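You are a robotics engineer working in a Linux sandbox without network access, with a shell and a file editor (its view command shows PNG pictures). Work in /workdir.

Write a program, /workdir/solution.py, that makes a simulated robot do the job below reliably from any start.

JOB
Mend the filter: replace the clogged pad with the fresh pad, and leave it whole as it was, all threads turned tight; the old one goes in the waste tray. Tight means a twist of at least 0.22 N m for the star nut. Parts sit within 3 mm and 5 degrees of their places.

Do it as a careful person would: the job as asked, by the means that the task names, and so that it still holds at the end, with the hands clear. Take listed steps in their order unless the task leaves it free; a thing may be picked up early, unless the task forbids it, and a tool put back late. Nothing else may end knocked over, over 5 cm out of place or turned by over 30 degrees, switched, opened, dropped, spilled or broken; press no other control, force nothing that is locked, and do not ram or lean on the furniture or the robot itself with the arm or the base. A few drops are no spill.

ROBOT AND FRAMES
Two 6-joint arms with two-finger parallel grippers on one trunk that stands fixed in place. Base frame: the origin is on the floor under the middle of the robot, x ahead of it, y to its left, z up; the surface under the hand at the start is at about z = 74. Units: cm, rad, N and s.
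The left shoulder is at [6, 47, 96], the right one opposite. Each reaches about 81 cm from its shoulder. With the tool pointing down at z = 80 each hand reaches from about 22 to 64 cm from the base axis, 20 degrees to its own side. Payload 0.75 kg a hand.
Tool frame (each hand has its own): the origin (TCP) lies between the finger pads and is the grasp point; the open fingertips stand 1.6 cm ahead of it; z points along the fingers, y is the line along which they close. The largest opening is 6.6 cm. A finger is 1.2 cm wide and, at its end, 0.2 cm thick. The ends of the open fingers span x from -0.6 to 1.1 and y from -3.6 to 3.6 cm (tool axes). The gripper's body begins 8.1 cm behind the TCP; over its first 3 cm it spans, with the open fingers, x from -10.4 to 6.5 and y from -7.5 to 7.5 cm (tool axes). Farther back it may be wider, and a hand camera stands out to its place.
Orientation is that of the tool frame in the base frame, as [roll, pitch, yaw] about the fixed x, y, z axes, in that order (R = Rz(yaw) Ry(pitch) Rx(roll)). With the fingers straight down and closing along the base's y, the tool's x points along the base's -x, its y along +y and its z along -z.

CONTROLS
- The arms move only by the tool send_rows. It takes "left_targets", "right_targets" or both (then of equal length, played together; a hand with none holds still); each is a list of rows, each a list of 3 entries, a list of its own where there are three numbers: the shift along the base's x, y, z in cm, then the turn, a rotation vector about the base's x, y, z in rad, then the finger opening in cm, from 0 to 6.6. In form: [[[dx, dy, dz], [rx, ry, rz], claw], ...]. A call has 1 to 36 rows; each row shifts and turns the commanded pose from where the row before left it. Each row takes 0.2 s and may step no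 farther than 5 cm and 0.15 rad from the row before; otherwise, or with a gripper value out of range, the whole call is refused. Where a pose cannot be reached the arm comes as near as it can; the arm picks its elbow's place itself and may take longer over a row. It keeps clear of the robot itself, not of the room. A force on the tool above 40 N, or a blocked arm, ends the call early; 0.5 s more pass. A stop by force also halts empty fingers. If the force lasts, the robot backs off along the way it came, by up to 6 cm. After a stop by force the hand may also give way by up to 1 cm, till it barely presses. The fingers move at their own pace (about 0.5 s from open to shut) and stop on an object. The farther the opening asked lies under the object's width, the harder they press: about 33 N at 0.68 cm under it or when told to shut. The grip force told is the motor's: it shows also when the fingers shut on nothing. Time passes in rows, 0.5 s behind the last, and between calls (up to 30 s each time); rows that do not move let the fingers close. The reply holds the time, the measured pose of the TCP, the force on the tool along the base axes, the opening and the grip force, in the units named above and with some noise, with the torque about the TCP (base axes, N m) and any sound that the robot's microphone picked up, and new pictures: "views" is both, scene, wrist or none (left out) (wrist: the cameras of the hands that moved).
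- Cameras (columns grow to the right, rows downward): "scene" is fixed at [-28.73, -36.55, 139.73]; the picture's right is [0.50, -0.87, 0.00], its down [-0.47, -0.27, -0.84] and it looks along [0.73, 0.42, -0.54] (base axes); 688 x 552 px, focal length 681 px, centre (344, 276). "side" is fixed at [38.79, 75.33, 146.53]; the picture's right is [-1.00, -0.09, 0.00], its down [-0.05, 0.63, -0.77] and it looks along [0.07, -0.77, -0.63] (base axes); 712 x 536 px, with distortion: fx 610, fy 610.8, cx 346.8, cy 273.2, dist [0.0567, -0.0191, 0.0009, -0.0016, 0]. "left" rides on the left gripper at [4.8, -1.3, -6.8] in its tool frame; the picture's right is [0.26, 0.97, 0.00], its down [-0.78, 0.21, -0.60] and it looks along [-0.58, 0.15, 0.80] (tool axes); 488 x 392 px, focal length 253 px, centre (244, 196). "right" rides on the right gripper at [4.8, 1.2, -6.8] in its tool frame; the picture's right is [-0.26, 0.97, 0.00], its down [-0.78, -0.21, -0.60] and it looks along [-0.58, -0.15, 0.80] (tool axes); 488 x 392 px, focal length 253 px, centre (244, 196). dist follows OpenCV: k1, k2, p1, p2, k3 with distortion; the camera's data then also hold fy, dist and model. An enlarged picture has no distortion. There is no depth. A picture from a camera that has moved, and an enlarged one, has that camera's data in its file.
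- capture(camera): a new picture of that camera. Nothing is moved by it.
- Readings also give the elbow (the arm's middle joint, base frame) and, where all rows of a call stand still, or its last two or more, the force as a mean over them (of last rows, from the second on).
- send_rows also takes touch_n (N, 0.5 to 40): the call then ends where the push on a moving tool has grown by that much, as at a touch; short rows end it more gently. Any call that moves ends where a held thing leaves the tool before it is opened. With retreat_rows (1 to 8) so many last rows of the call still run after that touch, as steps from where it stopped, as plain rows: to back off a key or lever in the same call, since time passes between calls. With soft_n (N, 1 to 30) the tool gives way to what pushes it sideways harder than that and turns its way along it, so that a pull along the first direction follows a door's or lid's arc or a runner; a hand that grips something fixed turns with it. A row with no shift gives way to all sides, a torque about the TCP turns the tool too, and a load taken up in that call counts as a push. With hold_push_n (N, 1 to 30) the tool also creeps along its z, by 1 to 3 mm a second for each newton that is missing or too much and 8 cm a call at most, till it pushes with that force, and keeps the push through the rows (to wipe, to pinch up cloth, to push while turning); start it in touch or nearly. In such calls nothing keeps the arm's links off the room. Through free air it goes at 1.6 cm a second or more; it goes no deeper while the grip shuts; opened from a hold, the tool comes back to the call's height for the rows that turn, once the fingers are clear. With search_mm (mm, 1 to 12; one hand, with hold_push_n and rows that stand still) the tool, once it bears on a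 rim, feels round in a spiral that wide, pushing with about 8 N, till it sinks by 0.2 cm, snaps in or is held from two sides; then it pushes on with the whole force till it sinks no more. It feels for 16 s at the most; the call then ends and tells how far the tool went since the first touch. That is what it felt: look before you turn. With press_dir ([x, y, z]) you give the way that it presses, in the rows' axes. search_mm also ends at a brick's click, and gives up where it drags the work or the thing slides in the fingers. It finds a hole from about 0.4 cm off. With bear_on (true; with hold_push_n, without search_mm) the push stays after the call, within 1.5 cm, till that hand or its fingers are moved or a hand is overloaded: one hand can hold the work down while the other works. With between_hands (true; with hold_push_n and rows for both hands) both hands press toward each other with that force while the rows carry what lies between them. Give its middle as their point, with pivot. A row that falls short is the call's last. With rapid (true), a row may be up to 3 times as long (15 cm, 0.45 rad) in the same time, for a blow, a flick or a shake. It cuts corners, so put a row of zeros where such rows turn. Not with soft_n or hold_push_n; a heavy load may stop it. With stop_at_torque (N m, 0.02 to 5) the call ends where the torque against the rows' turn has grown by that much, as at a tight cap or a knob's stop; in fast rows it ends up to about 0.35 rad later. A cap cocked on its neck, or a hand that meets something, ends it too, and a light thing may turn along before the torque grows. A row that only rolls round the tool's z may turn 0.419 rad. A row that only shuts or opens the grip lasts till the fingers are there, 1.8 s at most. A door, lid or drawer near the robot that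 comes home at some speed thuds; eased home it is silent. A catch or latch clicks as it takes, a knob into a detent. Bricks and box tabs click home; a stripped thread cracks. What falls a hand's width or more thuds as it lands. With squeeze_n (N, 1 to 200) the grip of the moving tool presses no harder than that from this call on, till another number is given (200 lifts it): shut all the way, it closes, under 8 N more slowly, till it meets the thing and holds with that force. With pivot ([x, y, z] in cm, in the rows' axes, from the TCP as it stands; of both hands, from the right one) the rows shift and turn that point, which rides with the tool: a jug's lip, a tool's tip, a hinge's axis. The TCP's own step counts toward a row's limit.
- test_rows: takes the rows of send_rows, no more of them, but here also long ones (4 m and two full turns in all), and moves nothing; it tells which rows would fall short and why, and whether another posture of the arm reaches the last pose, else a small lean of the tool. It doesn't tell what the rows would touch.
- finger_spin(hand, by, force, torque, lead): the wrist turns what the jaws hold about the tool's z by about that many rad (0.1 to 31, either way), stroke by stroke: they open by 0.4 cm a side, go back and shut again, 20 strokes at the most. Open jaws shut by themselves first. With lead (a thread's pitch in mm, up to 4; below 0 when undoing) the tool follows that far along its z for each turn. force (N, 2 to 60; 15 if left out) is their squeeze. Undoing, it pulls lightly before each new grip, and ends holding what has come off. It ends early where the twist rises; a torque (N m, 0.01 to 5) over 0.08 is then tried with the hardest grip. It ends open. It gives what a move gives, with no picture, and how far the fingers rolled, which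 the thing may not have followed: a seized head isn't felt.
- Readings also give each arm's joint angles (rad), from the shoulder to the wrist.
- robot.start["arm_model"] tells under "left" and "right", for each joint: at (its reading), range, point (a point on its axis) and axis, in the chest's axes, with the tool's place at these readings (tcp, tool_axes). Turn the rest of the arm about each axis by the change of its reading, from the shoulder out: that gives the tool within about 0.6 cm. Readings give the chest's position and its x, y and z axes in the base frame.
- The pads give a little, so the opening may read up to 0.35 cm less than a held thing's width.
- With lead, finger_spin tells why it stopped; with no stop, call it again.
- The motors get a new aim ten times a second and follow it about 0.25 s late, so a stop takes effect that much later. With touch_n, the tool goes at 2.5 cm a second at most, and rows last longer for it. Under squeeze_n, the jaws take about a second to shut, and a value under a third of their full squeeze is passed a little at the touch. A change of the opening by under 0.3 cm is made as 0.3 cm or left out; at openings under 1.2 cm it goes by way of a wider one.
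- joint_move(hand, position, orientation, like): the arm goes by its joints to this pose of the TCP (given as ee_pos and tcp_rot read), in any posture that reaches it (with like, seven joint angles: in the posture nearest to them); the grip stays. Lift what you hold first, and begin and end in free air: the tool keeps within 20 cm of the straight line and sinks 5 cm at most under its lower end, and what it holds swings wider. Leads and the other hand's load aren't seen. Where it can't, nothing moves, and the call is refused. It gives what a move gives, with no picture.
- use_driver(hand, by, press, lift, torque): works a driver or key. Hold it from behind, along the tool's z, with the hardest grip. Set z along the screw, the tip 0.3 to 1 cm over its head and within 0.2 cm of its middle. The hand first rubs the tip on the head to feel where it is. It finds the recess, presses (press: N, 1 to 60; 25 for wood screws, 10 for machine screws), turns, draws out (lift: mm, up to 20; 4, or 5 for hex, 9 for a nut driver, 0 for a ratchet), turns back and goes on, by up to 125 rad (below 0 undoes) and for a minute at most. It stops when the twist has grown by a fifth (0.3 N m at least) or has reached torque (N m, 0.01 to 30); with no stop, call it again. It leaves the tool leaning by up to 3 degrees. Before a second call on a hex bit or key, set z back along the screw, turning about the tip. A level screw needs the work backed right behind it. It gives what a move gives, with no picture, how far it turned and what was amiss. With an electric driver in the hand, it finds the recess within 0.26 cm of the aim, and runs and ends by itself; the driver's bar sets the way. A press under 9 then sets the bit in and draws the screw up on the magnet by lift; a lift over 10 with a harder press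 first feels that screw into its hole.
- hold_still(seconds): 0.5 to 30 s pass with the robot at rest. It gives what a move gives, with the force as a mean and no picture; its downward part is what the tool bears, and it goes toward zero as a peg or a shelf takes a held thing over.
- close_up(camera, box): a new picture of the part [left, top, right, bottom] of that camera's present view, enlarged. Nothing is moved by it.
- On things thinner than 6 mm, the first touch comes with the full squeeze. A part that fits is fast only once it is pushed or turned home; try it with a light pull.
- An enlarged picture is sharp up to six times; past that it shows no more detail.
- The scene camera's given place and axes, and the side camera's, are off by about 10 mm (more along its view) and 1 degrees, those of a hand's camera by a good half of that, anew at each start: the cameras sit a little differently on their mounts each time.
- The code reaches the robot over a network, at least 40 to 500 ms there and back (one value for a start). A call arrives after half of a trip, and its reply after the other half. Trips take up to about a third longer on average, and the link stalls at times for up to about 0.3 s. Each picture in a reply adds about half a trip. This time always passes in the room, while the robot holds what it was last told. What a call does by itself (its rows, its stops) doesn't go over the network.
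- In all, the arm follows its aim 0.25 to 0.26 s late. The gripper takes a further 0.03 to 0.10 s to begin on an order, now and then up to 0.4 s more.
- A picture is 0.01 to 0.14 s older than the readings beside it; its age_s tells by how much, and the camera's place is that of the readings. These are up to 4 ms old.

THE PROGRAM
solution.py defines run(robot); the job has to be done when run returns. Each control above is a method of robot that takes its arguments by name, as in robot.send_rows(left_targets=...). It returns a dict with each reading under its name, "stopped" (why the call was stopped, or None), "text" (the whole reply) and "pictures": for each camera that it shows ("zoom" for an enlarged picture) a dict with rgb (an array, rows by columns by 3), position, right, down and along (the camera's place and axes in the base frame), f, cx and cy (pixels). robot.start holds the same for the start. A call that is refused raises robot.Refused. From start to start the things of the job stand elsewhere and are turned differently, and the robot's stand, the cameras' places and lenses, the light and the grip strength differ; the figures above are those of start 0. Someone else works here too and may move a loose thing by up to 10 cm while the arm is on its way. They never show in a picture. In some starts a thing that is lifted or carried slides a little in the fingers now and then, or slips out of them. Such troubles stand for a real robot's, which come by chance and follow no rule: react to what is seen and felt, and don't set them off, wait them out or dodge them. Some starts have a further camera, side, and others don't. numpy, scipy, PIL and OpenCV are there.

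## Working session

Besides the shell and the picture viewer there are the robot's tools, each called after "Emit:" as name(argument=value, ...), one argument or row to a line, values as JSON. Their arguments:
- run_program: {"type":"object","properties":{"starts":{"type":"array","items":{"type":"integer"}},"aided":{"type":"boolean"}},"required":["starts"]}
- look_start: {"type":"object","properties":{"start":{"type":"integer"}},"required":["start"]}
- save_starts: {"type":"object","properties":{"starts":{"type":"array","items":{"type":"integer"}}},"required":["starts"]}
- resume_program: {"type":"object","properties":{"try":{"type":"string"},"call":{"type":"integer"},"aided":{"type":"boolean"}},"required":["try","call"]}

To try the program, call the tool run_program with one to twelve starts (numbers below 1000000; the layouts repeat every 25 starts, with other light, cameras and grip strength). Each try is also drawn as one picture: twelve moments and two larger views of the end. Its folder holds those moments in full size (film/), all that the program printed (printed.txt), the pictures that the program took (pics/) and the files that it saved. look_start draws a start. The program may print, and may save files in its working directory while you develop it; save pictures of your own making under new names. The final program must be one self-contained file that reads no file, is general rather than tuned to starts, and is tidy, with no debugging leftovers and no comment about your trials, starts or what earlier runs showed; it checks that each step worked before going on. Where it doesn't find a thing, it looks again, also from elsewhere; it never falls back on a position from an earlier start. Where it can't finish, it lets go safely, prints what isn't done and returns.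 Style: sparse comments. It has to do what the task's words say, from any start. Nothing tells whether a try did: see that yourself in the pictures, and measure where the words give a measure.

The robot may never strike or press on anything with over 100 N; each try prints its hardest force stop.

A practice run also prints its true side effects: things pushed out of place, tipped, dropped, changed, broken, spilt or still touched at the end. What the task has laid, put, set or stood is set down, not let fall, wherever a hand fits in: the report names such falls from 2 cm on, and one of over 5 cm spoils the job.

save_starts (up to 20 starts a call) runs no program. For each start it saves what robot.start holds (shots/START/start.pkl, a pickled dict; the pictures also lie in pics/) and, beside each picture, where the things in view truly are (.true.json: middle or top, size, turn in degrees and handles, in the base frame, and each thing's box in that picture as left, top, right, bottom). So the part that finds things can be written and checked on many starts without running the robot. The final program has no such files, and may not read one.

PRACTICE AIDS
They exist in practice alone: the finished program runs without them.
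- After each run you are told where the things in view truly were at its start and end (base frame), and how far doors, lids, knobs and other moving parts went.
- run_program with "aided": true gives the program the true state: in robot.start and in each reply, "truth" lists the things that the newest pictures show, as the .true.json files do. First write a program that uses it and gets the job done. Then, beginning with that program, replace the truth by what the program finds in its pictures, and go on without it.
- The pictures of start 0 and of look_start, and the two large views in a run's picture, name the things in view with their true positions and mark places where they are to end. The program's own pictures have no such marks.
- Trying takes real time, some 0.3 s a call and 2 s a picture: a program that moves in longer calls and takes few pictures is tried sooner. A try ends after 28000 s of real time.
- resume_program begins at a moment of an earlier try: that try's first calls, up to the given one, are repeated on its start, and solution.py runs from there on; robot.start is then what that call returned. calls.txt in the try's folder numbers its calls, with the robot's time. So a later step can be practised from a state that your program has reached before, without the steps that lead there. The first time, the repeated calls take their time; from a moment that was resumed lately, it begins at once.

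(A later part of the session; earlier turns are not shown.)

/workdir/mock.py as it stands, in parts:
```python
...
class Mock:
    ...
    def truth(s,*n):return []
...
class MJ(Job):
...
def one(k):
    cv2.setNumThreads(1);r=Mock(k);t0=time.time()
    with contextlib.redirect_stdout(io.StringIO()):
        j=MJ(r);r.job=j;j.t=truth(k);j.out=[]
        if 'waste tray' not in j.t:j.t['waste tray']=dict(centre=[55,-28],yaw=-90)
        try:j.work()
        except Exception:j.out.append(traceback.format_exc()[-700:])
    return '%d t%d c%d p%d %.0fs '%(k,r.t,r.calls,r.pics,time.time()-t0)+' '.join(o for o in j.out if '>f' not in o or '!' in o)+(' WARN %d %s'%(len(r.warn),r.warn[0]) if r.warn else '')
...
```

```bash
cd /workdir && cat p5_job.py
```

```text
# ---------------------------------------------------------------- the job

HAND = np.array([(x, y, -8.1) for x in np.linspace(-10.4, 6.5, 7) for y in np.linspace(-7.5, 7.5, 6)]
                + [(x, y, -5.9) for x in (4, 5.7) for y in (-2, 0, 2)]
                + [(FINGER_X + k * (0.5 + 0.3 * t), side * (3.55 + 0.47 * t), TIP - t)
                   for t in (0, 1.5, 3, 4.5, 6) for k in (-1, 1) for side in (-1, 1)])
EASY_REACH = 58.5
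SWING = 2.7
LEAD = PITCH * SWING / np.pi
NUT_CLAW = 5.2
GOOD_FIT, FAIR_FIT = 0.58, 0.45


class Job:
    def __init__(self, robot):
        self.robot = robot
        self.arms = [Arm(robot, 'left'), Arm(robot, 'right')]
        self.clogged = plate('clogged pad', 5.8, 0.9, 3.5, PURPLE)
        self.fresh = plate('fresh pad', 5.8, 0.9, 3.5, GREEN, window=True)
        plates = [plate('collector plate', 5.0, 1.4, 4.4, BLACK),
                  plate('feed plate', 5.8, 1.4, 5.8, BLUE),
                  plate('coarse pad', 5.0, 0.9, 7.2, YELLOW, window=True),
                  plate('head plate', 5.8, 1.4, 8.1, STEEL, barb=True)]
        self.nuts = [star_nut(x) for x in STUDS]
        self.wanted = [self.fresh, *plates, *self.nuts]
        self.foot, self.tray = Part('filter', (20, 12, 1.0), STEEL, None), waste_tray()
        self.things = [self.foot, self.tray, self.clogged, *self.wanted]
        self.restack([self.clogged, *plates, *self.nuts])
        self.main, self.slid = None, None
        self.lost, self.astray, self.tight, self.discarded = [self.foot, self.fresh, self.tray], [], [], False

    def restack(self, stack):
        self.stack = stack
        self.foot.shape = filter_shape(stack)

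    # -- seeing

    def fit(self, view, shape, guess, spread, trials=120, tag=''):
        return fit(view, shape, guess, spread, trials)

    def rest(self, part, T):
        part.pose = levelled(T, STUD_TOP if part is self.foot else part.size[2]) if tilt_of(T) < 3 * DEG else T

    def sight(self, view, part, spread):
        """Refines a resting part's pose from a picture."""
        found = self.fit(view, part.shape, part.pose, spread, tag=part.name)
        if found.quality < FAIR_FIT or not part.matches(view, found.pose) and part is not self.foot:
            self.lost.append(part)
            raise Mishap(f'the {part.name} is not where it was')
        self.rest(part, found.pose)

    def sight_load(self, arm, view):
        part, found = arm.load, Fit(None)
        for spread, trials in (((1.5, 3, 1.5, 0.25, 0.1, 0.2), 120), ((3, 15, 3, 1.2, 0.15, 0.6), 600)):
            spread = (spread[1], spread[1], 15, spread[3], spread[3], spread[5]) if part.round else spread
            found = max(found, self.fit(view, part.shape, view.tool @ arm.held, spread, trials, 'held ' + part.name),
                        key=lambda f: f.quality)
            if found.quality > GOOD_FIT:
                break
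        if found.quality < FAIR_FIT - 0.1:
            raise Mishap(f'the {part.name} does not sit in the fingers as it should')
        arm.held = inv(view.tool) @ found.pose
        view.cover(apply(found.pose, corners(part.solid)))

    def look_at(self, arm, point, height, twist=0.0):
        depth = height + 6.8
        aside = 0.5 * depth * -np.sign(arm.mount[1, 3]) if arm.load else 0
        goal = arm.over(point + UP * height, twist) @ shift((0.25 if arm.load else 0.36) * depth - 4.8, aside)
        arm.travel(arm.leaned(goal, reach=EASY_REACH), claw=0 if arm.load else OPEN)
        view = arm.look()
        if arm.load:
            self.sight_load(arm, view)
        return view

    def guesses(self, view, part, centre, span):
        """Poses at which a picture may show the part, the likeliest first."""
        height = part.size[2]
        if part.round:
            others = [nut.pose for nut in self.nuts if nut is not part and nut not in self.stack + self.lost]
            found = [upright(x, y, 0) for x, y, _ in red_spots(view, TABLE + 1.6, 3.6)]
            found = [T for T in found if all(apart(T, other) > 2.5 for other in others)]
        else:
            found = [shift(z=-height) @ T for T in rectangles(view, *part.size[:2], TABLE + height, centre, span)]
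            found = [T for T in found if part.matches(view, T)]
        if part is self.foot:
            spots = red_spots(view, TABLE + NUT_SEAT + 1.6, 3.6)
            found[:0] = [upright(*(a + b)[:2] / 2, np.arctan2(*(a - b)[1::-1]))
                         for k, a in enumerate(spots) for b in spots[:k] if 8.3 < norm(a - b) < 11]
        return [T for T in found if 12 < T[0, 3] < 70 and abs(T[1, 3]) < 65]

    def spot(self, arm, part, place):
        """Looks for a part on and around a place; returns whether it is there."""
        self.use(arm)
        view = self.look_at(arm, apply(place, (0, 0, 6 if part is self.foot else 0)), 17)
        spread = (1.5, 1.5, 15 if part.round else 3, 0.5, 0.5, 0.3) if arm.calibrated else (3, 3, 5, 0.8, 0.8, 1)
        best = Fit(None)
        for guess in self.guesses(view, part, place[:2, 3], 52)[:6] + [place]:
            found = self.fit(view, part.shape, guess, spread, 200, 'spot ' + part.name)
            whole = len(part.shape.seen_from(apply(inv(found.pose), view.camera[:3, 3]))[0])
            if found.quality > best.quality and found.seen > 0.45 * whole and part.matches(view, found.pose):
                best = found
            if best.quality > GOOD_FIT + 0.05:
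                break
        if best.quality < FAIR_FIT + 0.05:
            return False
        before = place if part.pose is None else part.pose
        self.rest(part, min((best.pose @ R for R in part.turns()), key=lambda T: abs(wrap(yaw_of(T) - yaw_of(before)))))
        if not arm.calibrated and part is not self.tray and not part.round:
            self.calibrate(arm, part)
        return True

    def likely_places(self, part):
        if part.pose is not None:
            yield upright(*part.pose[:2, 3], yaw_of(part.pose))
        yield from self.guesses(View(self.robot.capture(camera='scene')['pictures']['scene']), part, (42, 0), 110)[:2]
        for y in sorted((-52, -36, -20, -6, 6, 20, 36, 52), key=lambda y: abs(y - (-12 if part.pose is None else part.pose[1, 3]))):
            arm = self.nearest(shift(y=y))
            self.use(arm)
            above = upright(38, y + 3 * np.sign(y), np.sign(y) * np.pi / 2, TABLE + 32) @ DOWN
            arm.travel(arm.leaned(above, reach=EASY_REACH), claw=OPEN)
            yield from self.guesses(arm.look(), part, (42, y), 80)[:2]

    def find(self, part):
        for place in self.likely_places(part):
            if self.spot(self.nearest(place), part, place):
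                return
        raise Trouble(f'the {part.name} is nowhere to be seen')

    def locate(self, arm, part):
        """Takes a fresh look at a part, with the arm that is to handle it."""
        if part in self.stack and part not in self.astray:
            self.locate(arm, self.foot)
            part.pose = self.foot.pose @ part.seat
        elif not self.spot(arm, part, part.pose):
            self.lost.append(part)
            raise Mishap(f'the {part.name} is not where it was')

    def calibrate(self, arm, part):
        arm.sightings, arm.finger_marks = [], []
        top = STUD_TOP if part is self.foot else part.size[2]
        for twist, height in ((0, 15), (1.5, 16), (-1.5, 16), (-0.6, 9), (0.7, 9), (2.6, 10)):
            view = self.look_at(arm, apply(part.pose, (0, 0, top - 2)), height + 2, twist)
            spread = (2, 2, 3, 0.8, 0.8, 0.6) if len(arm.sightings) < 3 else (1, 1, 1, 0.4, 0.4, 0.3)
            found = self.fit(view, part.shape, part.pose, spread, 400, 'cal')
            if not arm.finger_marks:
                arm.mark_fingers()
            if found.quality > FAIR_FIT:
                arm.note(view, found)
                part.pose, misfits = arm.calibrate(part.pose)
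        print('   cal', arm.offsets / DEG, arm.mount_error, misfits, len(arm.finger_marks))
        if len(arm.sightings) < 4 or np.sum(misfits < 4) < 4:
            arm.offsets, arm.mount_error = np.zeros(6), np.zeros(6)
            self.lost.append(part)
            raise Mishap(f'the views of the {part.name} disagree')
        arm.calibrated = True

    def sight_studs(self):
        """Measures the studs from where the hand holds a plate over them, and checks the topmost plate."""
        arm = self.main
        self.use(arm)
        tool = min((self.foot.pose @ R @ shift(1.5, 0, STUD_TOP + 3.5) @ DOWN for R in self.foot.turns()),
                   key=lambda T: abs(arm.twist(T)))
        arm.travel(arm.leaned(tool, reach=EASY_REACH + 1), claw=OPEN)
        view = arm.look()
        self.sight(view, self.foot, (0.5, 0.5, 2, 0.4, 0.4, 0.2))
        plates = [part for part in self.stack if not part.round]
        if len(plates) == len(self.stack):
            studs = stud_shape(NUT_SEAT, self.foot.shape.solids)
            self.rest(self.foot, self.fit(view, studs, self.foot.pose, (0.2, 0.2, 0.7, 0.1, 0.1, 0.08), tag='studs').pose)
        for part in plates[-1:]:
            part.pose = self.foot.pose @ part.seat
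            self.sight(view, part, (1, 1, 1, 0.15, 0.15, 0.3))
            if abs(part.pose[2, 3] - self.foot.pose[2, 3] - part.seat[2, 3]) > 0.4:
                self.lost.append(part)
                raise Mishap(f'the {part.name} is not down on its seat')

    # -- planning

    def nearest(self, T):
        return min(self.arms, key=lambda arm: norm(arm.shoulder - T[:3, 3]))

    def nut_stretch(self, arm):
        return max(arm.stretch(self.foot.pose @ nut.seat @ shift(z=4.5) @ DOWN) for nut in self.nuts)

    def obstacles(self, *ignored):
        found = [(np.eye(4), STAND)]
        if not any(thing is self.foot or thing in self.stack for thing in ignored):
            found.append((self.foot.pose, box(LENGTH + 1, 5.8, 0, 12.0)))
        return found + [(thing.pose, thing.solid) for thing in self.things
                        if thing not in self.stack and thing not in ignored]

    def strain(self, arm, tool, obstacles):
        """How unwelcome a tool pose is for its reach, wrist angle and room."""
        points = apply(tool, HAND)
        room = min(distance_to(points, T, solid) for T, solid in obstacles)
        return (2 * max(arm.stretch(tool) - EASY_REACH, 0) ** 2 + 4 * max(2.0 - room, 0) ** 2
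                + 0.2 * abs(arm.twist(tool)) + 100 * (abs(arm.twist(tool)) > SWING))

    def best_grip(self, arm, part, places=(), into=None):
        """(strain, grip, place) of the easiest way for this arm to take the part to one of the places."""
        here, there = self.obstacles(part), self.obstacles(*[into] + [part] * (part not in self.stack))
        options = []
        for awkward, grip in part.grips():
            first = awkward + self.strain(arm, part.pose @ grip, here)
            options += [(first + self.strain(arm, T @ grip, there), grip, T) for T in places] or [(first, grip, None)]
        return min(options, key=lambda option: option[0])

    def free_spot(self, part, arms):
        """(strain, place) of the handiest place on the bare table that all these arms reach."""
        obstacles = self.obstacles(*[part] * (part not in self.stack))
        outline = np.vstack([rectangle(part.size[0], part.size[1] + 2, 0)[::2, :3], (0, 0, 0)])
        spots = []
        for x, y in np.mgrid[26:53:2, -56:57:2].reshape(2, -1).T:
            stretch = {arm: arm.stretch(shift(x, y, TABLE + 2) @ DOWN) for arm in self.arms}
            if max(stretch[arm] for arm in arms) > EASY_REACH + 12:
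                continue
            cost = 0.1 * apart(shift(x, y), self.foot.pose)
            cost += 0.3 * sum(max(s - 55 if arm in arms else 70 - s, 0) for arm, s in stretch.items())
            for angle in (0,) if part.round or len(arms) == 1 else np.arange(6) * np.pi / 6:
                T = upright(x, y, arms[0].bearing(shift(x, y)) + angle)
                room = min(distance_to(apply(T, outline), P, solid) for P, solid in obstacles)
                if room > 1.5:
                    spots.append((cost + max(4 - room, 0), T))
        if not spots:
            raise Trouble(f'there is no room for the {part.name}')
        rated = []
        for cost, T in sorted(spots, key=lambda spot: spot[0])[:150]:
            strain = sum(min(awkward + self.strain(arm, T @ grip, obstacles) for awkward, grip in part.grips())
                         for arm in arms)
            rated.append((cost + strain, strain, T))
        return min(rated, key=lambda spot: spot[0])[1:]

    # -- handling

    def use(self, arm):
        """Sends the other arm out of the way."""
        for other in self.arms:
            rest = other.over((28, 0.9 * other.shoulder[1], CRUISE + 8))
            if other is not arm and apart(other.tool, rest) > 3:
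                other.travel(rest)

    def reach_round(self, arm, part, grip, depth):
        """Lowers the open fingers round a part, after a last look from depth above."""
        arm.travel(arm.leaned(shift(z=depth) @ part.pose @ grip), claw=NUT_CLAW if part.round else OPEN)
        self.sight(arm.look(), part, (0.7, 0.7, 15 if part.round else 1.5, 0.25, 0.25, 0.15))
        if part.round:
            grip = inv(part.pose) @ upright(*part.pose[:2, 3], yaw_of(arm.tool), part.pose[2, 3] + grip[2, 3]) @ DOWN
        goal = arm.leaned(part.pose @ grip)
        arm.settle(shift(z=depth) @ goal, 0.15, 0.4, 4)
        arm.move(goal, speed=0.8)
        if arm.miss(goal)[0][2] < -0.6:
            raise Mishap(f'the fingers did not get round the {part.name}')
        arm.settle(goal, 0.35, 0.18, 2)

    def grasp(self, arm, part):
        arm.fingers(0)
        if not -0.5 < arm.gap - part.size[1] < 0.2:
            raise Mishap(f'the fingers did not close on the {part.name}')
        arm.load, arm.held = part, inv(arm.tool) @ part.pose
        arm.relax()

    def lift(self, arm):
        part = arm.load
        if part in self.stack:
            arm.rise(self.foot.pose[2, 3] + STUD_TOP + 1.5 - part.pose[2, 3], 1.0)
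            self.restack([other for other in self.stack if other is not part])
        else:
            under = STAND[1, 0] + 2.5 - apply(part.pose, corners(part.solid))[:, 0].min()
            if under > 0:
                arm.move(shift(z=0.8) @ arm.tool, shift(under, 0, 0.8) @ arm.tool, speed=1.0)
            arm.rise(2.0, 1.0)
        self.astray = [other for other in self.astray if other is not part]
        self.sight_load(arm, arm.look())

    def pick(self, arm, part, places, into=None):
        """Picks a part up in the way that suits one of the places, and returns that place."""
        self.locate(arm, part)
        _, grip, place = self.best_grip(arm, part, places, into)
        self.reach_round(arm, part, grip, part.size[2] + 0.4)
        self.grasp(arm, part)
        self.lift(arm)
        return place

    def release(self, arm):
        part, arm.load = arm.load, None
        part.pose = levelled(arm.tool @ arm.held)
        arm.relax()
        arm.fingers(NUT_CLAW if part.round else OPEN)

    def put(self, arm, place):
        def goal():
            T = arm.leaned(place @ inv(arm.held))
            return shift(z=place[2, 3] - apply(T @ arm.held, corners(arm.load.solid))[:, 2].min()) @ T

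        arm.travel(shift(z=4.0) @ goal())
        self.sight_load(arm, arm.look())
        arm.settle(shift(z=4.0) @ goal(), 0.3, 0.5, 3)
        arm.move(shift(z=-0.3) @ goal(), speed=0.8)
        if arm.miss(goal())[0][2] < -0.7:
            raise Mishap(f'something lies in the way of the {arm.load.name}')
        self.release(arm)
        arm.rise(4.0)

    def put_aside(self, arm):
        _, spot = self.free_spot(arm.load, [arm])
        self.put(arm, min((spot @ R for R in arm.load.turns()), key=lambda T: abs(arm.twist(T @ inv(arm.held)))))

    def set_aside(self, arm, part, arms):
        _, spot = self.free_spot(part, arms)
        self.put(arm, self.pick(arm, part, [spot @ R for R in part.turns()]))

    def arm_for(self, part, places, into, arms):
        """The one of these arms that takes the part to the places; None if the part first had to change sides."""
        holders = [self.main] if part in self.stack else self.arms
        strains = {arm: self.best_grip(arm, part, places, into)[0] for arm in arms if arm in holders}
        arm = min(strains, key=strains.get)
        if strains[arm] < 4:
            return arm
        holder = min(holders, key=lambda other: self.best_grip(other, part)[0])
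        if arms == [holder] or strains[arm] < self.best_grip(holder, part)[0] + self.free_spot(part, self.arms)[0] + 4:
            return arm
        self.set_aside(holder, part, self.arms)

    def thread(self, arm):
        """Slides the load down over its stud or studs."""
        part = arm.load

        def goal(height):
            places = [self.foot.pose @ shift(part.seat[0, 3], 0, height) @ R @ inv(arm.held) for R in part.turns()]
            return min(places, key=lambda T: abs(arm.twist(T)) + 2 * max(arm.stretch(T) - EASY_REACH, 0)) if first else \
                min(places, key=lambda T: abs(wrap(yaw_of(T) - yaw_of(arm.tool))))

        first = True
        arm.travel(goal(STUD_TOP + 1.2))
        first = False
        for k, (dx, dy) in enumerate(((0, 0), (0, 0), (0, 0), (0.15, 0), (-0.15, 0), (0, 0.15), (0, -0.15), (0, 0))):
            if k % 2 == 0:
                self.sight_load(arm, arm.look())
            aside = shift(dx, dy)
            arm.move(aside @ goal(STUD_TOP + 0.3), speed=0.4)
            arm.settle(aside @ goal(STUD_TOP + 0.3), 0.08, 0.25, 5)
            e = arm.miss(goal(STUD_TOP))[0]
            arm.move(aside @ goal(STUD_TOP - 0.6), speed=0.4)
            print('   try', e, arm.miss(goal(STUD_TOP))[0], arm.reply[arm.hand + '_contact_force'], self.robot.off(part.name))
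            if arm.miss(goal(STUD_TOP))[0][2] > 0.28:
                break
            arm.move(goal(STUD_TOP + 0.8))
        else:
            raise Mishap(f'the {part.name} does not go on')
        self.restack(self.stack + [part])
        seat = part.seat[2, 3] + (THREAD if part.round else 0)
        arm.move(goal(seat - 0.3), speed=0.8)
        print('   seat', arm.miss(goal(seat))[0], arm.reply[arm.hand + '_contact_force'], self.robot.off(part.name))
        if arm.miss(goal(seat))[0][2] < -0.6:
            raise Mishap(f'the {part.name} sticks on its way down')
        self.release(arm)

    def slide_filter(self, way):
        """Draws the whole filter along the table by its stack of plates."""
        arm = self.main
        self.locate(arm, self.foot)
        grip = min((R @ shift(z=6.1) @ DOWN @ shift(-FINGER_X, 0, -TIP) for R in self.foot.turns()),
                   key=lambda G: abs(arm.twist(self.foot.pose @ G)))
        self.reach_round(arm, self.foot, grip, 4.2)
        arm.fingers(0)
        if arm.gap < 5.3:
            raise Mishap('the fingers did not close on the filter')
        held, bias = inv(arm.tool) @ self.foot.pose, arm.bias
        goal = shift(*way) @ arm.tool
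        arm.move(goal, speed=0.4)
        arm.settle(goal, 0.5, 0.6, 3)
        arm.bias, self.foot.pose = bias, levelled(arm.tool @ held)
        arm.relax()
        arm.fingers(OPEN)
        arm.rise(7.0)

    # -- nuts

    def go_to_nut(self, nut, twist):
        arm = self.main
        self.locate(arm, nut)
        self.reach_round(arm, nut, inv(nut.pose) @ arm.over(apply(nut.pose, (0, 0, 2.5)), twist), 2.8)

    def regrip(self, nut, twist):
        """Closes the fingers on a nut on its stud, with the wrist at this angle."""
        arm = self.main
        arm.roll(twist - arm.twist(arm.tool))
        self.sight(arm.look(), nut, (0.5, 0.5, 15, 0.2, 0.2, 0.15))
        arm.settle(arm.over(apply(nut.pose, (0, 0, 2.5)), twist), 0.16, 0.35, 4)
        self.grasp(arm, nut)

    def unscrew(self, nut):
        arm = self.main
        self.go_to_nut(nut, SWING)
        for stroke in range(1, 20):
            self.regrip(nut, SWING)
            arm.roll(-2 * SWING, LEAD)
            nut.pose = levelled(arm.tool @ arm.held)
            if stroke * LEAD >= THREAD:
                before = arm.tool
                arm.rise(0.6)
                if arm.tool[2, 3] > before[2, 3] + 0.3:
                    return self.lift(arm)
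            self.release(arm)
        raise Trouble('a star nut does not come off')

    def screw_down(self, nut):
        arm = self.main
        for stroke in range(1, 20):
            self.regrip(nut, -SWING)
            through = arm.roll(2 * SWING, -LEAD - 0.3, 0.4 if stroke < 6 else 0.1, stop_at_torque=0.2)
            print('   stroke', stroke, '%.2f' % (nut.pose[2, 3] - self.foot.pose[2, 3]), arm.reply['stopped'], '%.2f' % arm.twist(arm.tool), arm.reply[arm.hand + '_ft_torque'][2], self.robot.off('star nut'))
            if not through:
                for _ in range(8):
                    arm.roll(0.03, 0, 0.1)
                    print('     ', round(arm.twist(arm.tool), 3), arm.reply[arm.hand + '_ft_torque'][2], [x[2] for x in self.robot.truth('star', 'filter f')])
                    if abs(arm.reply[arm.hand + '_ft_torque'][2]) > 0.55:
                        break
            self.release(arm)
            if not through:
                self.tight.append(nut)
                return arm.rise(4.0)
        raise Trouble('a star nut does not get tight')

    # -- steps

    def take_off(self, part):
        if part.round:
            self.unscrew(part)
            self.put_aside(self.main)
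        elif part is self.clogged:
            self.discard()
        else:
            self.set_aside(self.main, part, [self.main])

    def discard(self):
        def beds():
            return [self.tray.pose @ shift(z=0.4) @ R for R in self.tray.turns()]

        pad = self.clogged
        if pad in self.stack:
            pad.pose = self.foot.pose @ pad.seat
        arm = self.arm_for(pad, beds(), self.tray, self.arms)
        if arm:
            bed = self.pick(arm, pad, beds(), self.tray)
            self.locate(arm, self.tray)
            self.put(arm, min(beds(), key=lambda T: abs(wrap(yaw_of(T) - yaw_of(bed)))))
            self.locate(arm, self.tray)
            self.locate(arm, pad)
            inside = np.abs(apply(inv(self.tray.pose) @ pad.pose, corners(pad.solid)))
            self.discarded = bool((inside < (9, 5.5, 2.6)).all())

    def put_on(self, part):
        places = [self.foot.pose @ part.seat @ R for R in part.turns()]
        if self.arm_for(part, places, self.foot, [self.main]):
            self.sight_studs()
            self.pick(self.main, part, places, self.foot)
            self.thread(self.main)
            if part.round:
                self.screw_down(part)
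            else:
                self.main.rise(self.foot.pose[2, 3] + STUD_TOP + 3.5 - self.main.tool[2, 3])

    def step(self):
        """Does the next thing that the job needs; returns False when nothing is left."""
        if self.lost:
            self.find(self.lost[0])
            self.lost.pop(0)
        elif self.main is None:
            self.main = min(self.arms, key=self.nut_stretch)
            self.locate(self.main, self.foot)
        elif self.slid is None:
            excess = self.nut_stretch(self.main) - EASY_REACH
            way = heading(self.main.bearing(self.foot.pose)) * (excess + 0.3) * (excess > 0.6)
            if way.any():
                self.slide_filter(way)
            self.slid = way
        elif self.stack != self.wanted[:len(self.stack)]:
            self.take_off(self.stack[-1])
        elif not self.discarded:
            self.discard()
        elif len(self.stack) < len(self.wanted):
            self.put_on(self.wanted[len(self.stack)])
        elif norm(self.slid) > 1.5:
            self.slide_filter(-self.slid)
            self.slid = np.zeros(2)
        else:
            self.use(None)
            return False
        return True

    def recover(self):
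        for arm in self.arms:
            part = arm.load
            if part and arm.holds(part) and part not in self.stack:
                arm.rise(2.0)
                self.put_aside(arm)
            elif part:
                self.release(arm)
                if part not in self.stack:
                    self.lost.append(part)
            elif arm.claw == 0:
                arm.fingers(min(max(arm.gap + 1.7, NUT_CLAW), OPEN))
            if arm.tool[2, 3] < CRUISE - 1:
                arm.rise(CRUISE - arm.tool[2, 3])
        self.lost = list(dict.fromkeys(self.lost))

    def work(self):
        upset = False
        for _ in range(8):
            try:
                if upset:
                    self.recover()
                while self.step():
                    pass
                return
            except Mishap as mishap:
                print(f'Trying again: {mishap}.')
                self.mishap()
                upset = True
```

```bash
cd /workdir && cat mock.py dev.py devjob.py lg.py ov.py truth.py; cat solution.py build.sh
```

```text
import sys,pickle,io,contextlib,traceback,time
import main
from main import *
from truth import truth
from multiprocessing import Pool
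np.set_printoptions(precision=1,suppress=True,linewidth=200)
class Mock:
    Refused=ValueError
    def __init__(s,k):
        s.start=pickle.load(open(f'shots/{k}/start.pkl','rb'));s.rep=dict(s.start,stopped=None,text='');s.C={};s.width=5.8;s.t=0;s.calls=0;s.n=0;s.pics=0;s.warn=[]
    def joint_move(s,hand,position,orientation):
        s.C[hand]=pose(Rotation.from_euler('xyz',orientation).as_matrix(),position);return s.rep
    def send_rows(s,**k):
        h='left' if 'left_targets' in k else 'right';a=s.job.arms[h=='right'];q=a.q;s.calls+=1
        assert 1<=len(k[h+'_targets'])<=36
        for dp,dr,c in k[h+'_targets']:
            roll=norm(np.cross(dr,s.C[h][:3,2]))<1e-3
            assert norm(dp)<=5 and norm(dr)<=(.419 if roll else .15),(dp,dr)
            C=s.C[h];s.C[h]=pose(turn(dr)@C[:3,:3],C[:3,3]+dp);q=a.inverse(s.C[h],q);s.t+=.2
            if (q<a.limits[:,0]).any() or (q>a.limits[:,1]).any():s.warn.append('limit %s %s'%(h,q))
            if a.stretch(s.C[h])>60.6:s.warn.append('stretch %.1f'%a.stretch(s.C[h]))
        s.t+=.7;q=q-a.bias-FRICTION*a.slack;T=a.forward(q);j=np.zeros(7);j[JOINTS]=q
        s.rep=dict(s.rep,**{h+'_ee_pos':T[:3,3],h+'_tcp_rot':Rotation.from_matrix(T[:3,:3]).as_euler('xyz'),h+'_joint angles':j,h+'_finger_gap':c or s.width-.1,'stopped':None})
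        if 'stop_at_torque' in k:
            s.n+=1
            if s.n%3==0:s.rep['stopped']='torque'
        s.rep[h+'_ft_torque']=[0,0,.5 if 'stop_at_torque' in k and s.rep['stopped'] else .1]
        return s.rep
    def capture(s,camera):
        s.pics+=1;p=dict(s.start['pictures'][camera])
        if camera!='scene':
            a=s.job.arms[camera=='right'];T=a.read@a.mount;p.update(position=T[:3,3],right=T[:3,0],down=T[:3,1],along=T[:3,2])
        return {'pictures':{camera:p}}
    def off(s,n):return ''
    def truth(s,*n):return []
Part.matches=lambda *a:True
Arm.mark_fingers=lambda s:None
class MJ(Job):
    def fit(s,view,shape,guess,spread,trials=120,tag=''):return Fit(guess,.7,999,np.eye(6)*1e4)
    def guesses(s,view,part,c,span):
        if part.pose is not None:return []
        t=s.t[{'filter':'filter foot'}.get(part.name,part.name)];return [upright(*t['centre'][:2],t['yaw']*DEG)]
    def grasp(s,arm,part):s.robot.width=part.size[1];Job.grasp(s,arm,part)
    def slide_filter(s,way):s.robot.width=5.8;s.out.append('slide%s'%way);Job.slide_filter(s,way)
    def best_grip(s,arm,part,*a):r=Job.best_grip(s,arm,part,*a);s.last=r[0];return r
    def pick(s,arm,part,places,into=None):
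        r=Job.pick(s,arm,part,places,into);s.out.append('%s:%s%s%s'%(arm.hand[0],part.name[:3],'>%d,%d'%tuple(r[:2,3]) if into is None else '>'+into.name[0],'!%.0f'%s.last if s.last>3 else ''));return r
    def put_aside(s,arm):p=arm.load;Job.put_aside(s,arm);s.out.append('n%s'%p.pose[:3,3].round())
    def mishap(s):raise
def one(k):
    cv2.setNumThreads(1);r=Mock(k);t0=time.time()
    with contextlib.redirect_stdout(io.StringIO()):
        j=MJ(r);r.job=j;j.t=truth(k);j.out=[]
        if 'waste tray' not in j.t:j.t['waste tray']=dict(centre=[55,-28],yaw=-90)
        try:j.work()
        except Exception:j.out.append(traceback.format_exc()[-700:])
    return '%d t%d c%d p%d %.0fs '%(k,r.t,r.calls,r.pics,time.time()-t0)+' '.join(o for o in j.out if '>f' not in o or '!' in o)+(' WARN %d %s'%(len(r.warn),r.warn[0]) if r.warn else '')
if __name__=='__main__':
    for r in Pool(2).imap(one,[int(a) for a in sys.argv[1:]] or range(25)):print(r,flush=True)
import pickle,numpy as np,cv2,time
np.set_printoptions(precision=2,suppress=True,linewidth=200)
class Proxy:
    def __init__(s,r): s.r=r;s.start=r.start;s.Refused=r.Refused;s.log=[]
    def __getattr__(s,n):
        def f(**k):
            rep=getattr(s.r,n)(**k);s.log.append((n,k,rep));return rep
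        return f
    def dump(s): pickle.dump((s.start,s.log),open('log.pkl','wb'))
    def truth(s,*names):
        t=s.capture(camera='scene').get('truth',[])
        return [(x['name'][:6],x.get('centre'),x['yaw'],x.get('tilt')) for x in t if x['name'].startswith(names)]
    def off(s,name):
        t=s.capture(camera='scene').get('truth',[]);f=[x for x in t if x['name']=='filter foot'];p=[x for x in t if x['name']==name]
        if not f or not p:return None
        f=f[0];p=max(p,key=lambda x:x['centre'][2]);c=np.array(f['centre'][:2])
        if name=='star nut':
            h=4.8*np.array([np.cos(np.radians(f['yaw'])),np.sin(np.radians(f['yaw']))]);c=min((c+h,c-h),key=lambda c:np.linalg.norm(c-p['centre'][:2]))
        return (c-p['centre'][:2]).round(2),(f['yaw']-p['yaw']+90)%180-90,p['foot_top_z'][0]
def draw(v,shape,T,k=2,img=None,col=(0,255,255)):
    from main import apply,inv
    if img is None:
        img=cv2.resize(v.rgb[...,::-1],None,fx=k,fy=k,interpolation=cv2.INTER_CUBIC)
        m=cv2.resize(v.clear,None,fx=k,fy=k,interpolation=cv2.INTER_NEAREST)==0;img[m,0]=img[m,0]//2+60
    P,_=shape.seen_from(apply(inv(T),v.camera[:3,3]))
    for u in v.pixels(apply(T,P)):
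        if np.abs(u).max()<5000: cv2.circle(img,tuple(((u+.5)*k-.5).round().astype(int)),2,col,-1)
    return img
from main import *
from dev import *
import traceback
class Dev(Job):
    n=0
    def fit(s,view,shape,guess,spread,trials=120,tag=''):
        f=Job.fit(s,view,shape,guess,spread,trials)
        d=step_between(guess,f.pose);s.n+=1
        print('  fit#%d c%d %s q%.2f n%d'%(s.n,len(s.robot.log),tag,f.quality,f.seen),(d[:3]/DEG).round(1),d[3:].round(2))
        s.robot.fits.append((tag,max(i for i,l in enumerate(s.robot.log) if l[0]=='capture' and l[1]['camera']!='scene'),view.camera,view.tool,np.packbits(view.clear),shape,guess,f.pose,f.quality))
        return f
    def mishap(s):
        print('   !! c%d'%len(s.robot.log),[r['stopped'] for n,k,r in s.robot.log if n=='send_rows'][-1],[l for n,k,r in s.robot.log[-3:] for l in r['text'].split('\n') if 'ound' in l or 'reach' in l])
        for x in s.robot.capture(camera='scene').get('truth',[]):
            if 'centre' in x and 'leaf' not in x['name']:print('      ',x['name'],x['centre'],x['yaw'],x['tilt'])
        s.robot.dump()
def traced(cls):
    for n in ('pick','lift','put','thread','unscrew','screw_down','calibrate','slide_filter','find','sight_studs','recover','discard'):
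        if not hasattr(cls,n):continue
        def w(s,*a,_f=getattr(cls,n),_n=n,**k):
            print(_n,'c%d'%len(s.robot.log),*[getattr(x,'name',getattr(x,'hand',x[:3,3].round(1) if isinstance(x,np.ndarray) and x.ndim==2 else '')) for x in a])
            return _f(s,*a,**k)
        setattr(cls,n,w)
traced(Dev)
def go(robot,cls,fn='work'):
    robot=Proxy(robot);robot.fits=[]
    try: getattr(cls(robot),fn)()
    except Exception: print(traceback.format_exc()[-600:])
    finally:
        robot.dump();pickle.dump(robot.fits,open('fits.pkl','wb'))
import pickle,sys,numpy as np
def load(d): return pickle.load(open('runs/%s/log.pkl'%d,'rb'))
if __name__=='__main__':
    st,log=load(sys.argv[1]);a,b=int(sys.argv[2]),int(sys.argv[3])
    for i,(n,k,r) in enumerate(log):
        if not a<=i<b: continue
        if n!='send_rows': print(i,n,k.get('camera',''));continue
        h='left' if 'left_targets' in k else 'right';t=k[h+'_targets']
        d=np.sum([x[0] for x in t],0);w=np.sum([x[1] for x in t],0)
        ex=[l for l in r['text'].split('\n') if l and not l.startswith(('left_','right_','time','chest','left joints','right joints'))]
        print(i,h[0],len(t),d.round(2),w.round(2),t[-1][2],'|',r[h+'_ee_pos'],r[h+'_contact_force'],r[h+'_ft_torque'][2],r[h+'_finger_gap'],{a:b for a,b in k.items() if 'targ' not in a} or '',*ex)
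"""ov.py RUN cols h fit#... : overlays"""
import sys,pickle
from devjob import *
from mont import mont
from lg import load
def view_of(log,f):
    pics=log[f[1]][2]['pictures'];v=View(list(pics.values())[0],f[2]);v.tool=f[3];v.clear=np.unpackbits(f[4]).reshape(v.clear.shape);return v
if __name__=='__main__':
    d=sys.argv[1];st,log=load(d);fits=pickle.load(open(f'runs/{d}/fits.pkl','rb'));ims=[]
    for a in sys.argv[4:]:
        if a[0]=='c':
            im=list(log[int(a[1:])][2]['pictures'].values())[0]['rgb'][...,::-1].copy();im=cv2.resize(im,None,fx=2,fy=2,interpolation=cv2.INTER_CUBIC);t=a
        else:
            f=fits[int(a)-1];im=draw(view_of(log,f),f[5],f[7]);t='%s %s %.2f'%(a,f[0],f[8])
        cv2.putText(im,t,(5,30),0,1,(255,0,255),2);ims.append(im)
    mont(ims,int(sys.argv[2]),int(sys.argv[3]))
import json,glob,numpy as np
def truth(s):
    T={}
    for f in glob.glob(f'/workdir/shots/{s%25}/pics/*.true.json'):
        for t in json.load(open(f))['things']:
            T[t['name']]=t
    return T
if __name__=='__main__':
  for s in range(25):
    T=truth(s);c=np.array(T['filter foot']['centre'][:2]);a=np.radians(T['filter foot']['yaw']);u=np.array([np.cos(a),np.sin(a)])
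    L=np.array([6,47]);R=np.array([6,-47]);d=lambda p:'%.0f/%.0f'%(np.linalg.norm(p-L),np.linalg.norm(p-R))
    rad=(c-L)/np.linalg.norm(c-L)
    print(s,c,T['filter foot']['yaw'],'mid',d(c),'nuts',d(c-4.8*u),d(c+4.8*u),'cos %.2f'%(rad@u),'pad',d(np.array(T['fresh pad']['centre'][:2])),'tray',d(np.array(T['scrap']['top'][:2])))
import sys; sys.path.insert(0,'/workdir')
from devjob import *
def run(robot): go(robot,Dev)
cd /workdir; cat p[0-9]_*.py > main.py
```

View /workdir/start0/pics/000_scene.png

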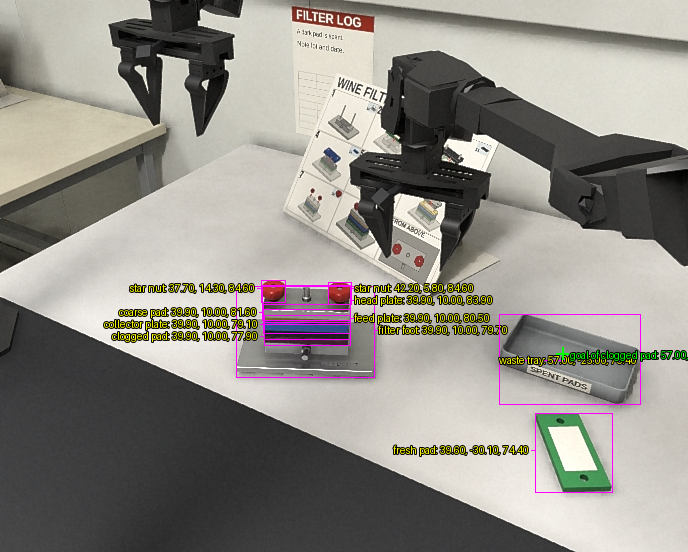

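```bash
cd /workdir && sh build.sh && cat > /tmp/d.py <<'E'
import sys;sys.path.insert(0,'/workdir')
from mock import *
o=MJ.reach_round
def rr(s,arm,part,grip,depth):
    try:o(s,arm,part,grip,depth)
    except Mishap:
        print(part.name,part.pose,grip,arm.tool,arm.q,arm.goal,arm.bias,file=sys.stderr);raise
MJ.reach_round=rr
print(one(3))
E
python3 /tmp/d.py
```

```text
3 t627 c320 p106 9s n[52. 34. 74.] n[38. 32. 74.] l:hea>40,42 l:coa>32,14 l:fee>46,54 l:col>30,28 l:clo>34,0 r:clo>w ^^^^^^^^^^^^^^^^^^^^
  File "/workdir/mock.py", line 47, in pick
    r=Job.pick(s,arm,part,places,into);s.out.append('%s:%s%s%s'%(arm.hand[0],part.name[:3],'>%d,%d'%tuple(r[:2,3]) if into is None else '>'+into.name[0],'!%.0f'%s.last if s.last>3 else ''));return r
  File "/workdir/main.py", line 964, in pick
    self.reach_round(arm, part, grip, part.size[2] + 0.4)
    ~~~~~~~~~~~~~~~~^^^^^^^^^^^^^^^^^^^^^^^^^^^^^^^^^^^^^
  File "/tmp/d.py", line 5, in rr
    try:o(s,arm,part,grip,depth)
        ~^^^^^^^^^^^^^^^^^^^^^^^
  File "/workdir/main.py", line 937, in reach_round
    raise Mishap(f'the fingers did not get round the {part.name}')
main.Mishap: the fingers did not get round the star nut
star nut [[-0.2 -1.   0.  52. ]
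 [ 1.  -0.2  0.  34. ]
 [ 0.   0.   1.  73.7]
 [ 0.   0.   0.   1. ]] [[ 0.5  0.9  0.   0. ]
 [ 0.9 -0.5 -0.   0. ]
 [ 0.   0.  -1.   2.5]
 [ 0.   0.   0.   1. ]] [[-1.   0.3 -0.  52.4]
 [ 0.3  1.   0.  33.7]
 [ 0.   0.  -1.  77.3]
 [ 0.   0.   0.   1. ]] [ 0.3  0.7  1.5 -0.   1.   0. ] [[-1.   0.3  0.  52. ]
 [ 0.3  1.   0.  34. ]
 [ 0.   0.  -1.  76.2]
 [ 0.   0.   0.   1. ]] [-0. -0.  0.  0. -0. -0.]
```

```bash
cd /workdir && sed -i "s/            if s.n%3==0:s.rep\['stopped'\]='torque'/            if s.n%3==0:s.rep['stopped']='torque';s.C[h]=T/" mock.py && time python3 mock.py
```

```text
0 t713 c364 p115 13s n[52. 20. 74.] n[44. 28. 74.] l:hea>32,34 l:coa>52,36 l:fee>40,48 l:col>30,56 l:clo>30,-2 r:clo>w r:fre>30,-2
1 t708 c354 p111 9s n[42. 28. 74.] n[34. 24. 74.] l:hea>52,36 l:coa>34,38 l:fee>44,48 l:col>30,56 l:clo>32,0 r:clo>w
2 t726 c370 p115 11s slide[-1.1  1. ] n[46. 30. 74.] n[32. 26. 74.] l:hea>34,36 l:coa>52,40 l:fee>36,50 l:col>52,52 l:clo>34,0 r:clo>w l:fre>f!6 slide[ 1.1 -1. ] WARN 6 limit left [ 1.1  1.3  0.4  0.1  1.6 -2.5]
3 t685 c353 p111 8s n[52. 34. 74.] n[38. 32. 74.] l:hea>40,42 l:coa>32,14 l:fee>46,54 l:col>30,28 l:clo>34,0 r:clo>w
4 t721 c364 p115 11s n[42. 24. 74.] n[52. 20. 74.] l:hea>32,32 l:coa>50,32 l:fee>48,44 l:col>30,46 l:clo>30,-8 r:clo>w r:fre>30,-12
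5 t712 c364 p115 13s n[52. 26. 74.] n[38. 36. 74.] l:hea>52,38 l:coa>36,46 l:fee>52,52 l:col>30,56 l:clo>30,2 r:clo>w r:fre>30,2
6 t729 c364 p115 14s n[36. 18. 74.] n[52. 34. 74.] l:hea>36,30 l:coa>42,42 l:fee>50,54 l:col>30,52 l:clo>34,0 r:clo>w r:fre>34,0
7 t739 c365 p115 12s n[48. 28. 74.] n[32. 28. 74.] l:hea>38,38 l:coa>48,48 l:fee>30,50 l:col>52,36 l:clo>40,-8 r:clo>w r:fre>30,-4
8 t739 c371 p115 10s slide[-1.3  0.9] n[44. 26. 74.] n[52. 32. 74.] l:hea>32,20 l:coa>40,38 l:fee>52,48 l:col>34,50 l:clo>32,2 r:clo>w slide[ 1.3 -0.9]
9 t733 c366 p115 12s n[34. 20. 74.] n[50. 18. 74.] l:hea>38,30 l:coa>52,36 l:fee>36,44 l:col>52,26 l:clo>36,-14 r:clo>w r:fre>30,-14!17
10 t761 c381 p119 13s slide[-3.4  3.9] n[48. 22. 74.] n[32. 18. 74.] l:hea>36,28 l:coa>52,32 l:fee>36,42 l:col>52,50 l:clo>28,4 r:clo>w r:fre>28,4 slide[ 3.4 -3.9]
11 t721 c364 p115 14s n[34. 20. 74.] n[50. 28. 74.] l:hea>36,32 l:coa>52,38 l:fee>36,46 l:col>52,52 l:clo>30,2 r:clo>w r:fre>30,2
12 t689 c353 p111 9s n[52. 30. 74.] n[44. 38. 74.] l:hea>30,36 l:coa>44,48 l:fee>30,14 l:col>32,56 l:clo>32,0 r:clo>w
13 t758 c380 p119 11s slide[-3.1  3.4] n[52. 22. 74.] n[32. 18. 74.] l:hea>40,28 l:coa>50,36 l:fee>34,42 l:col>52,48 l:clo>28,8 r:clo>w r:fre>28,2 slide[ 3.1 -3.4]
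14 t670 c348 p105 5s slide[-1.8 -2.7] n[ 32. -20.  74.] n[ 40. -24.  74.] r:hea>34,-36 r:coa>38,-48 r:fee>52,-56 r:col>52,-46 r:clo>w slide[1.8 2.7]
15 t742 c365 p115 13s n[36. 24. 74.] n[52. 30. 74.] l:hea>40,34 l:coa>30,16 l:fee>50,44 l:col>32,48 l:clo>32,0 r:clo>w r:fre>32,0
Still running in the background as job /tmp/bash_jobs.1000/f9e2541d6155 (pid 2543).
```

```bash
cd /workdir && kill -- -$(cat /tmp/bash_jobs.1000/f9e2541d6155/pid); cat > /tmp/d.py <<'E'
import sys;sys.path.insert(0,'/workdir')
from mock import *
o=MJ.step
def st(s):
    if len(s.out)>16: raise ValueError
    return o(s)
MJ.step=st
print(one(16))
print({k:(v.get('centre'),v['yaw']) for k,v in truth(16).items()})
E
timeout 200 python3 /tmp/d.py; timeout 200 python3 mock.py 17 18 19 20 21 22 23 24
```

```text
16 t563 c296 p103 30s n[44. 16. 74.] n[38. 22. 74.] l:hea>52,46 l:coa>34,34 l:fee>34,48 l:col>30,16 l:clo>28,-14 l:clo>28,-14 l:clo>28,-14 l:clo>28,-14 l:clo>28,-14 l:clo>28,-14 l:clo>28,-14 l:clo>28,-14 l:clo>28,-14 l:clo>28,-14 l:clo>28,-14 Traceback (most recent call last):
  File "/workdir/mock.py", line 55, in one
    try:j.work()
        ~~~~~~^^
  File "/workdir/main.py", line 1199, in work
    while self.step():
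          ~~~~~~~~~^^
  File "/tmp/d.py", line 5, in st
    if len(s.out)>16: raise ValueError
                      ^^^^^^^^^^^^^^^^
ValueError

{'filter foot': ([54.9, 25.9, 79.7], -56.0), 'fresh pad': ([36.4, -2.5, 74.4], -56.0), 'collector plate': ([54.9, 25.9, 79.1], -56.0), 'feed plate': ([54.9, 25.9, 80.5], -56.0), 'coarse pad': ([54.9, 25.9, 81.6], -56.0), 'head plate': ([54.9, 25.9, 83.9], -56.0), 'star nut': ([57.6, 21.9, 84.6], -56.0), 'clogged pad': ([54.9, 25.9, 77.9], -56.0), 'scrap': (None, -98.0), 'waste tray': ([52.0, -2.8, 75.4], -98.0)}
17 t758 c381 p119 13s slide[-2.2  2.3] n[34. 18. 74.] n[50. 24. 74.] l:hea>38,30 l:coa>52,36 l:fee>36,44 l:col>52,52 l:clo>28,2 r:clo>w r:fre>28,2!4 slide[ 2.2 -2.3]
18 t700 c364 p115 13s n[50. 34. 74.] n[42. 38. 74.] l:hea>30,30 l:coa>48,48 l:fee>30,44 l:col>30,16 l:clo>34,0 r:clo>w r:fre>34,0
19 t700 c353 p111 10s n[40. 20. 74.] n[52. 36. 74.] l:hea>38,32 l:coa>52,46 l:fee>34,46 l:col>48,56 l:clo>42,-2 r:clo>w
20 t712 c365 p115 11s n[48. 22. 74.] n[40. 26. 74.] l:hea>52,32 l:coa>36,38 l:fee>52,46 l:col>32,50 l:clo>32,-2 r:clo>w r:fre>32,-2
21 t713 c355 p111 8s n[40. 24. 74.] n[48. 28. 74.] l:hea>36,36 l:coa>52,42 l:fee>30,22 l:col>36,50 l:clo>28,4 r:clo>w!4
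22 t706 c364 p115 13s n[52. 32. 74.] n[38. 30. 74.] l:hea>40,40 l:coa>32,12 l:fee>52,50 l:col>34,52 l:clo>30,-2 r:clo>w r:fre>30,-2
23 t681 c354 p111 8s n[48. 40. 74.] n[36. 16. 74.] l:hea>36,44 l:coa>52,52 l:fee>30,56 l:col>28,34 l:clo>30,4 r:clo>w l:col>f!5
24 t719 c365 p115 11s n[42. 24. 74.] n[52. 18. 74.] l:hea>32,32 l:coa>50,32 l:fee>38,46 l:col>52,56 l:clo>36,-14 r:clo>w r:fre>30,-14!10
```

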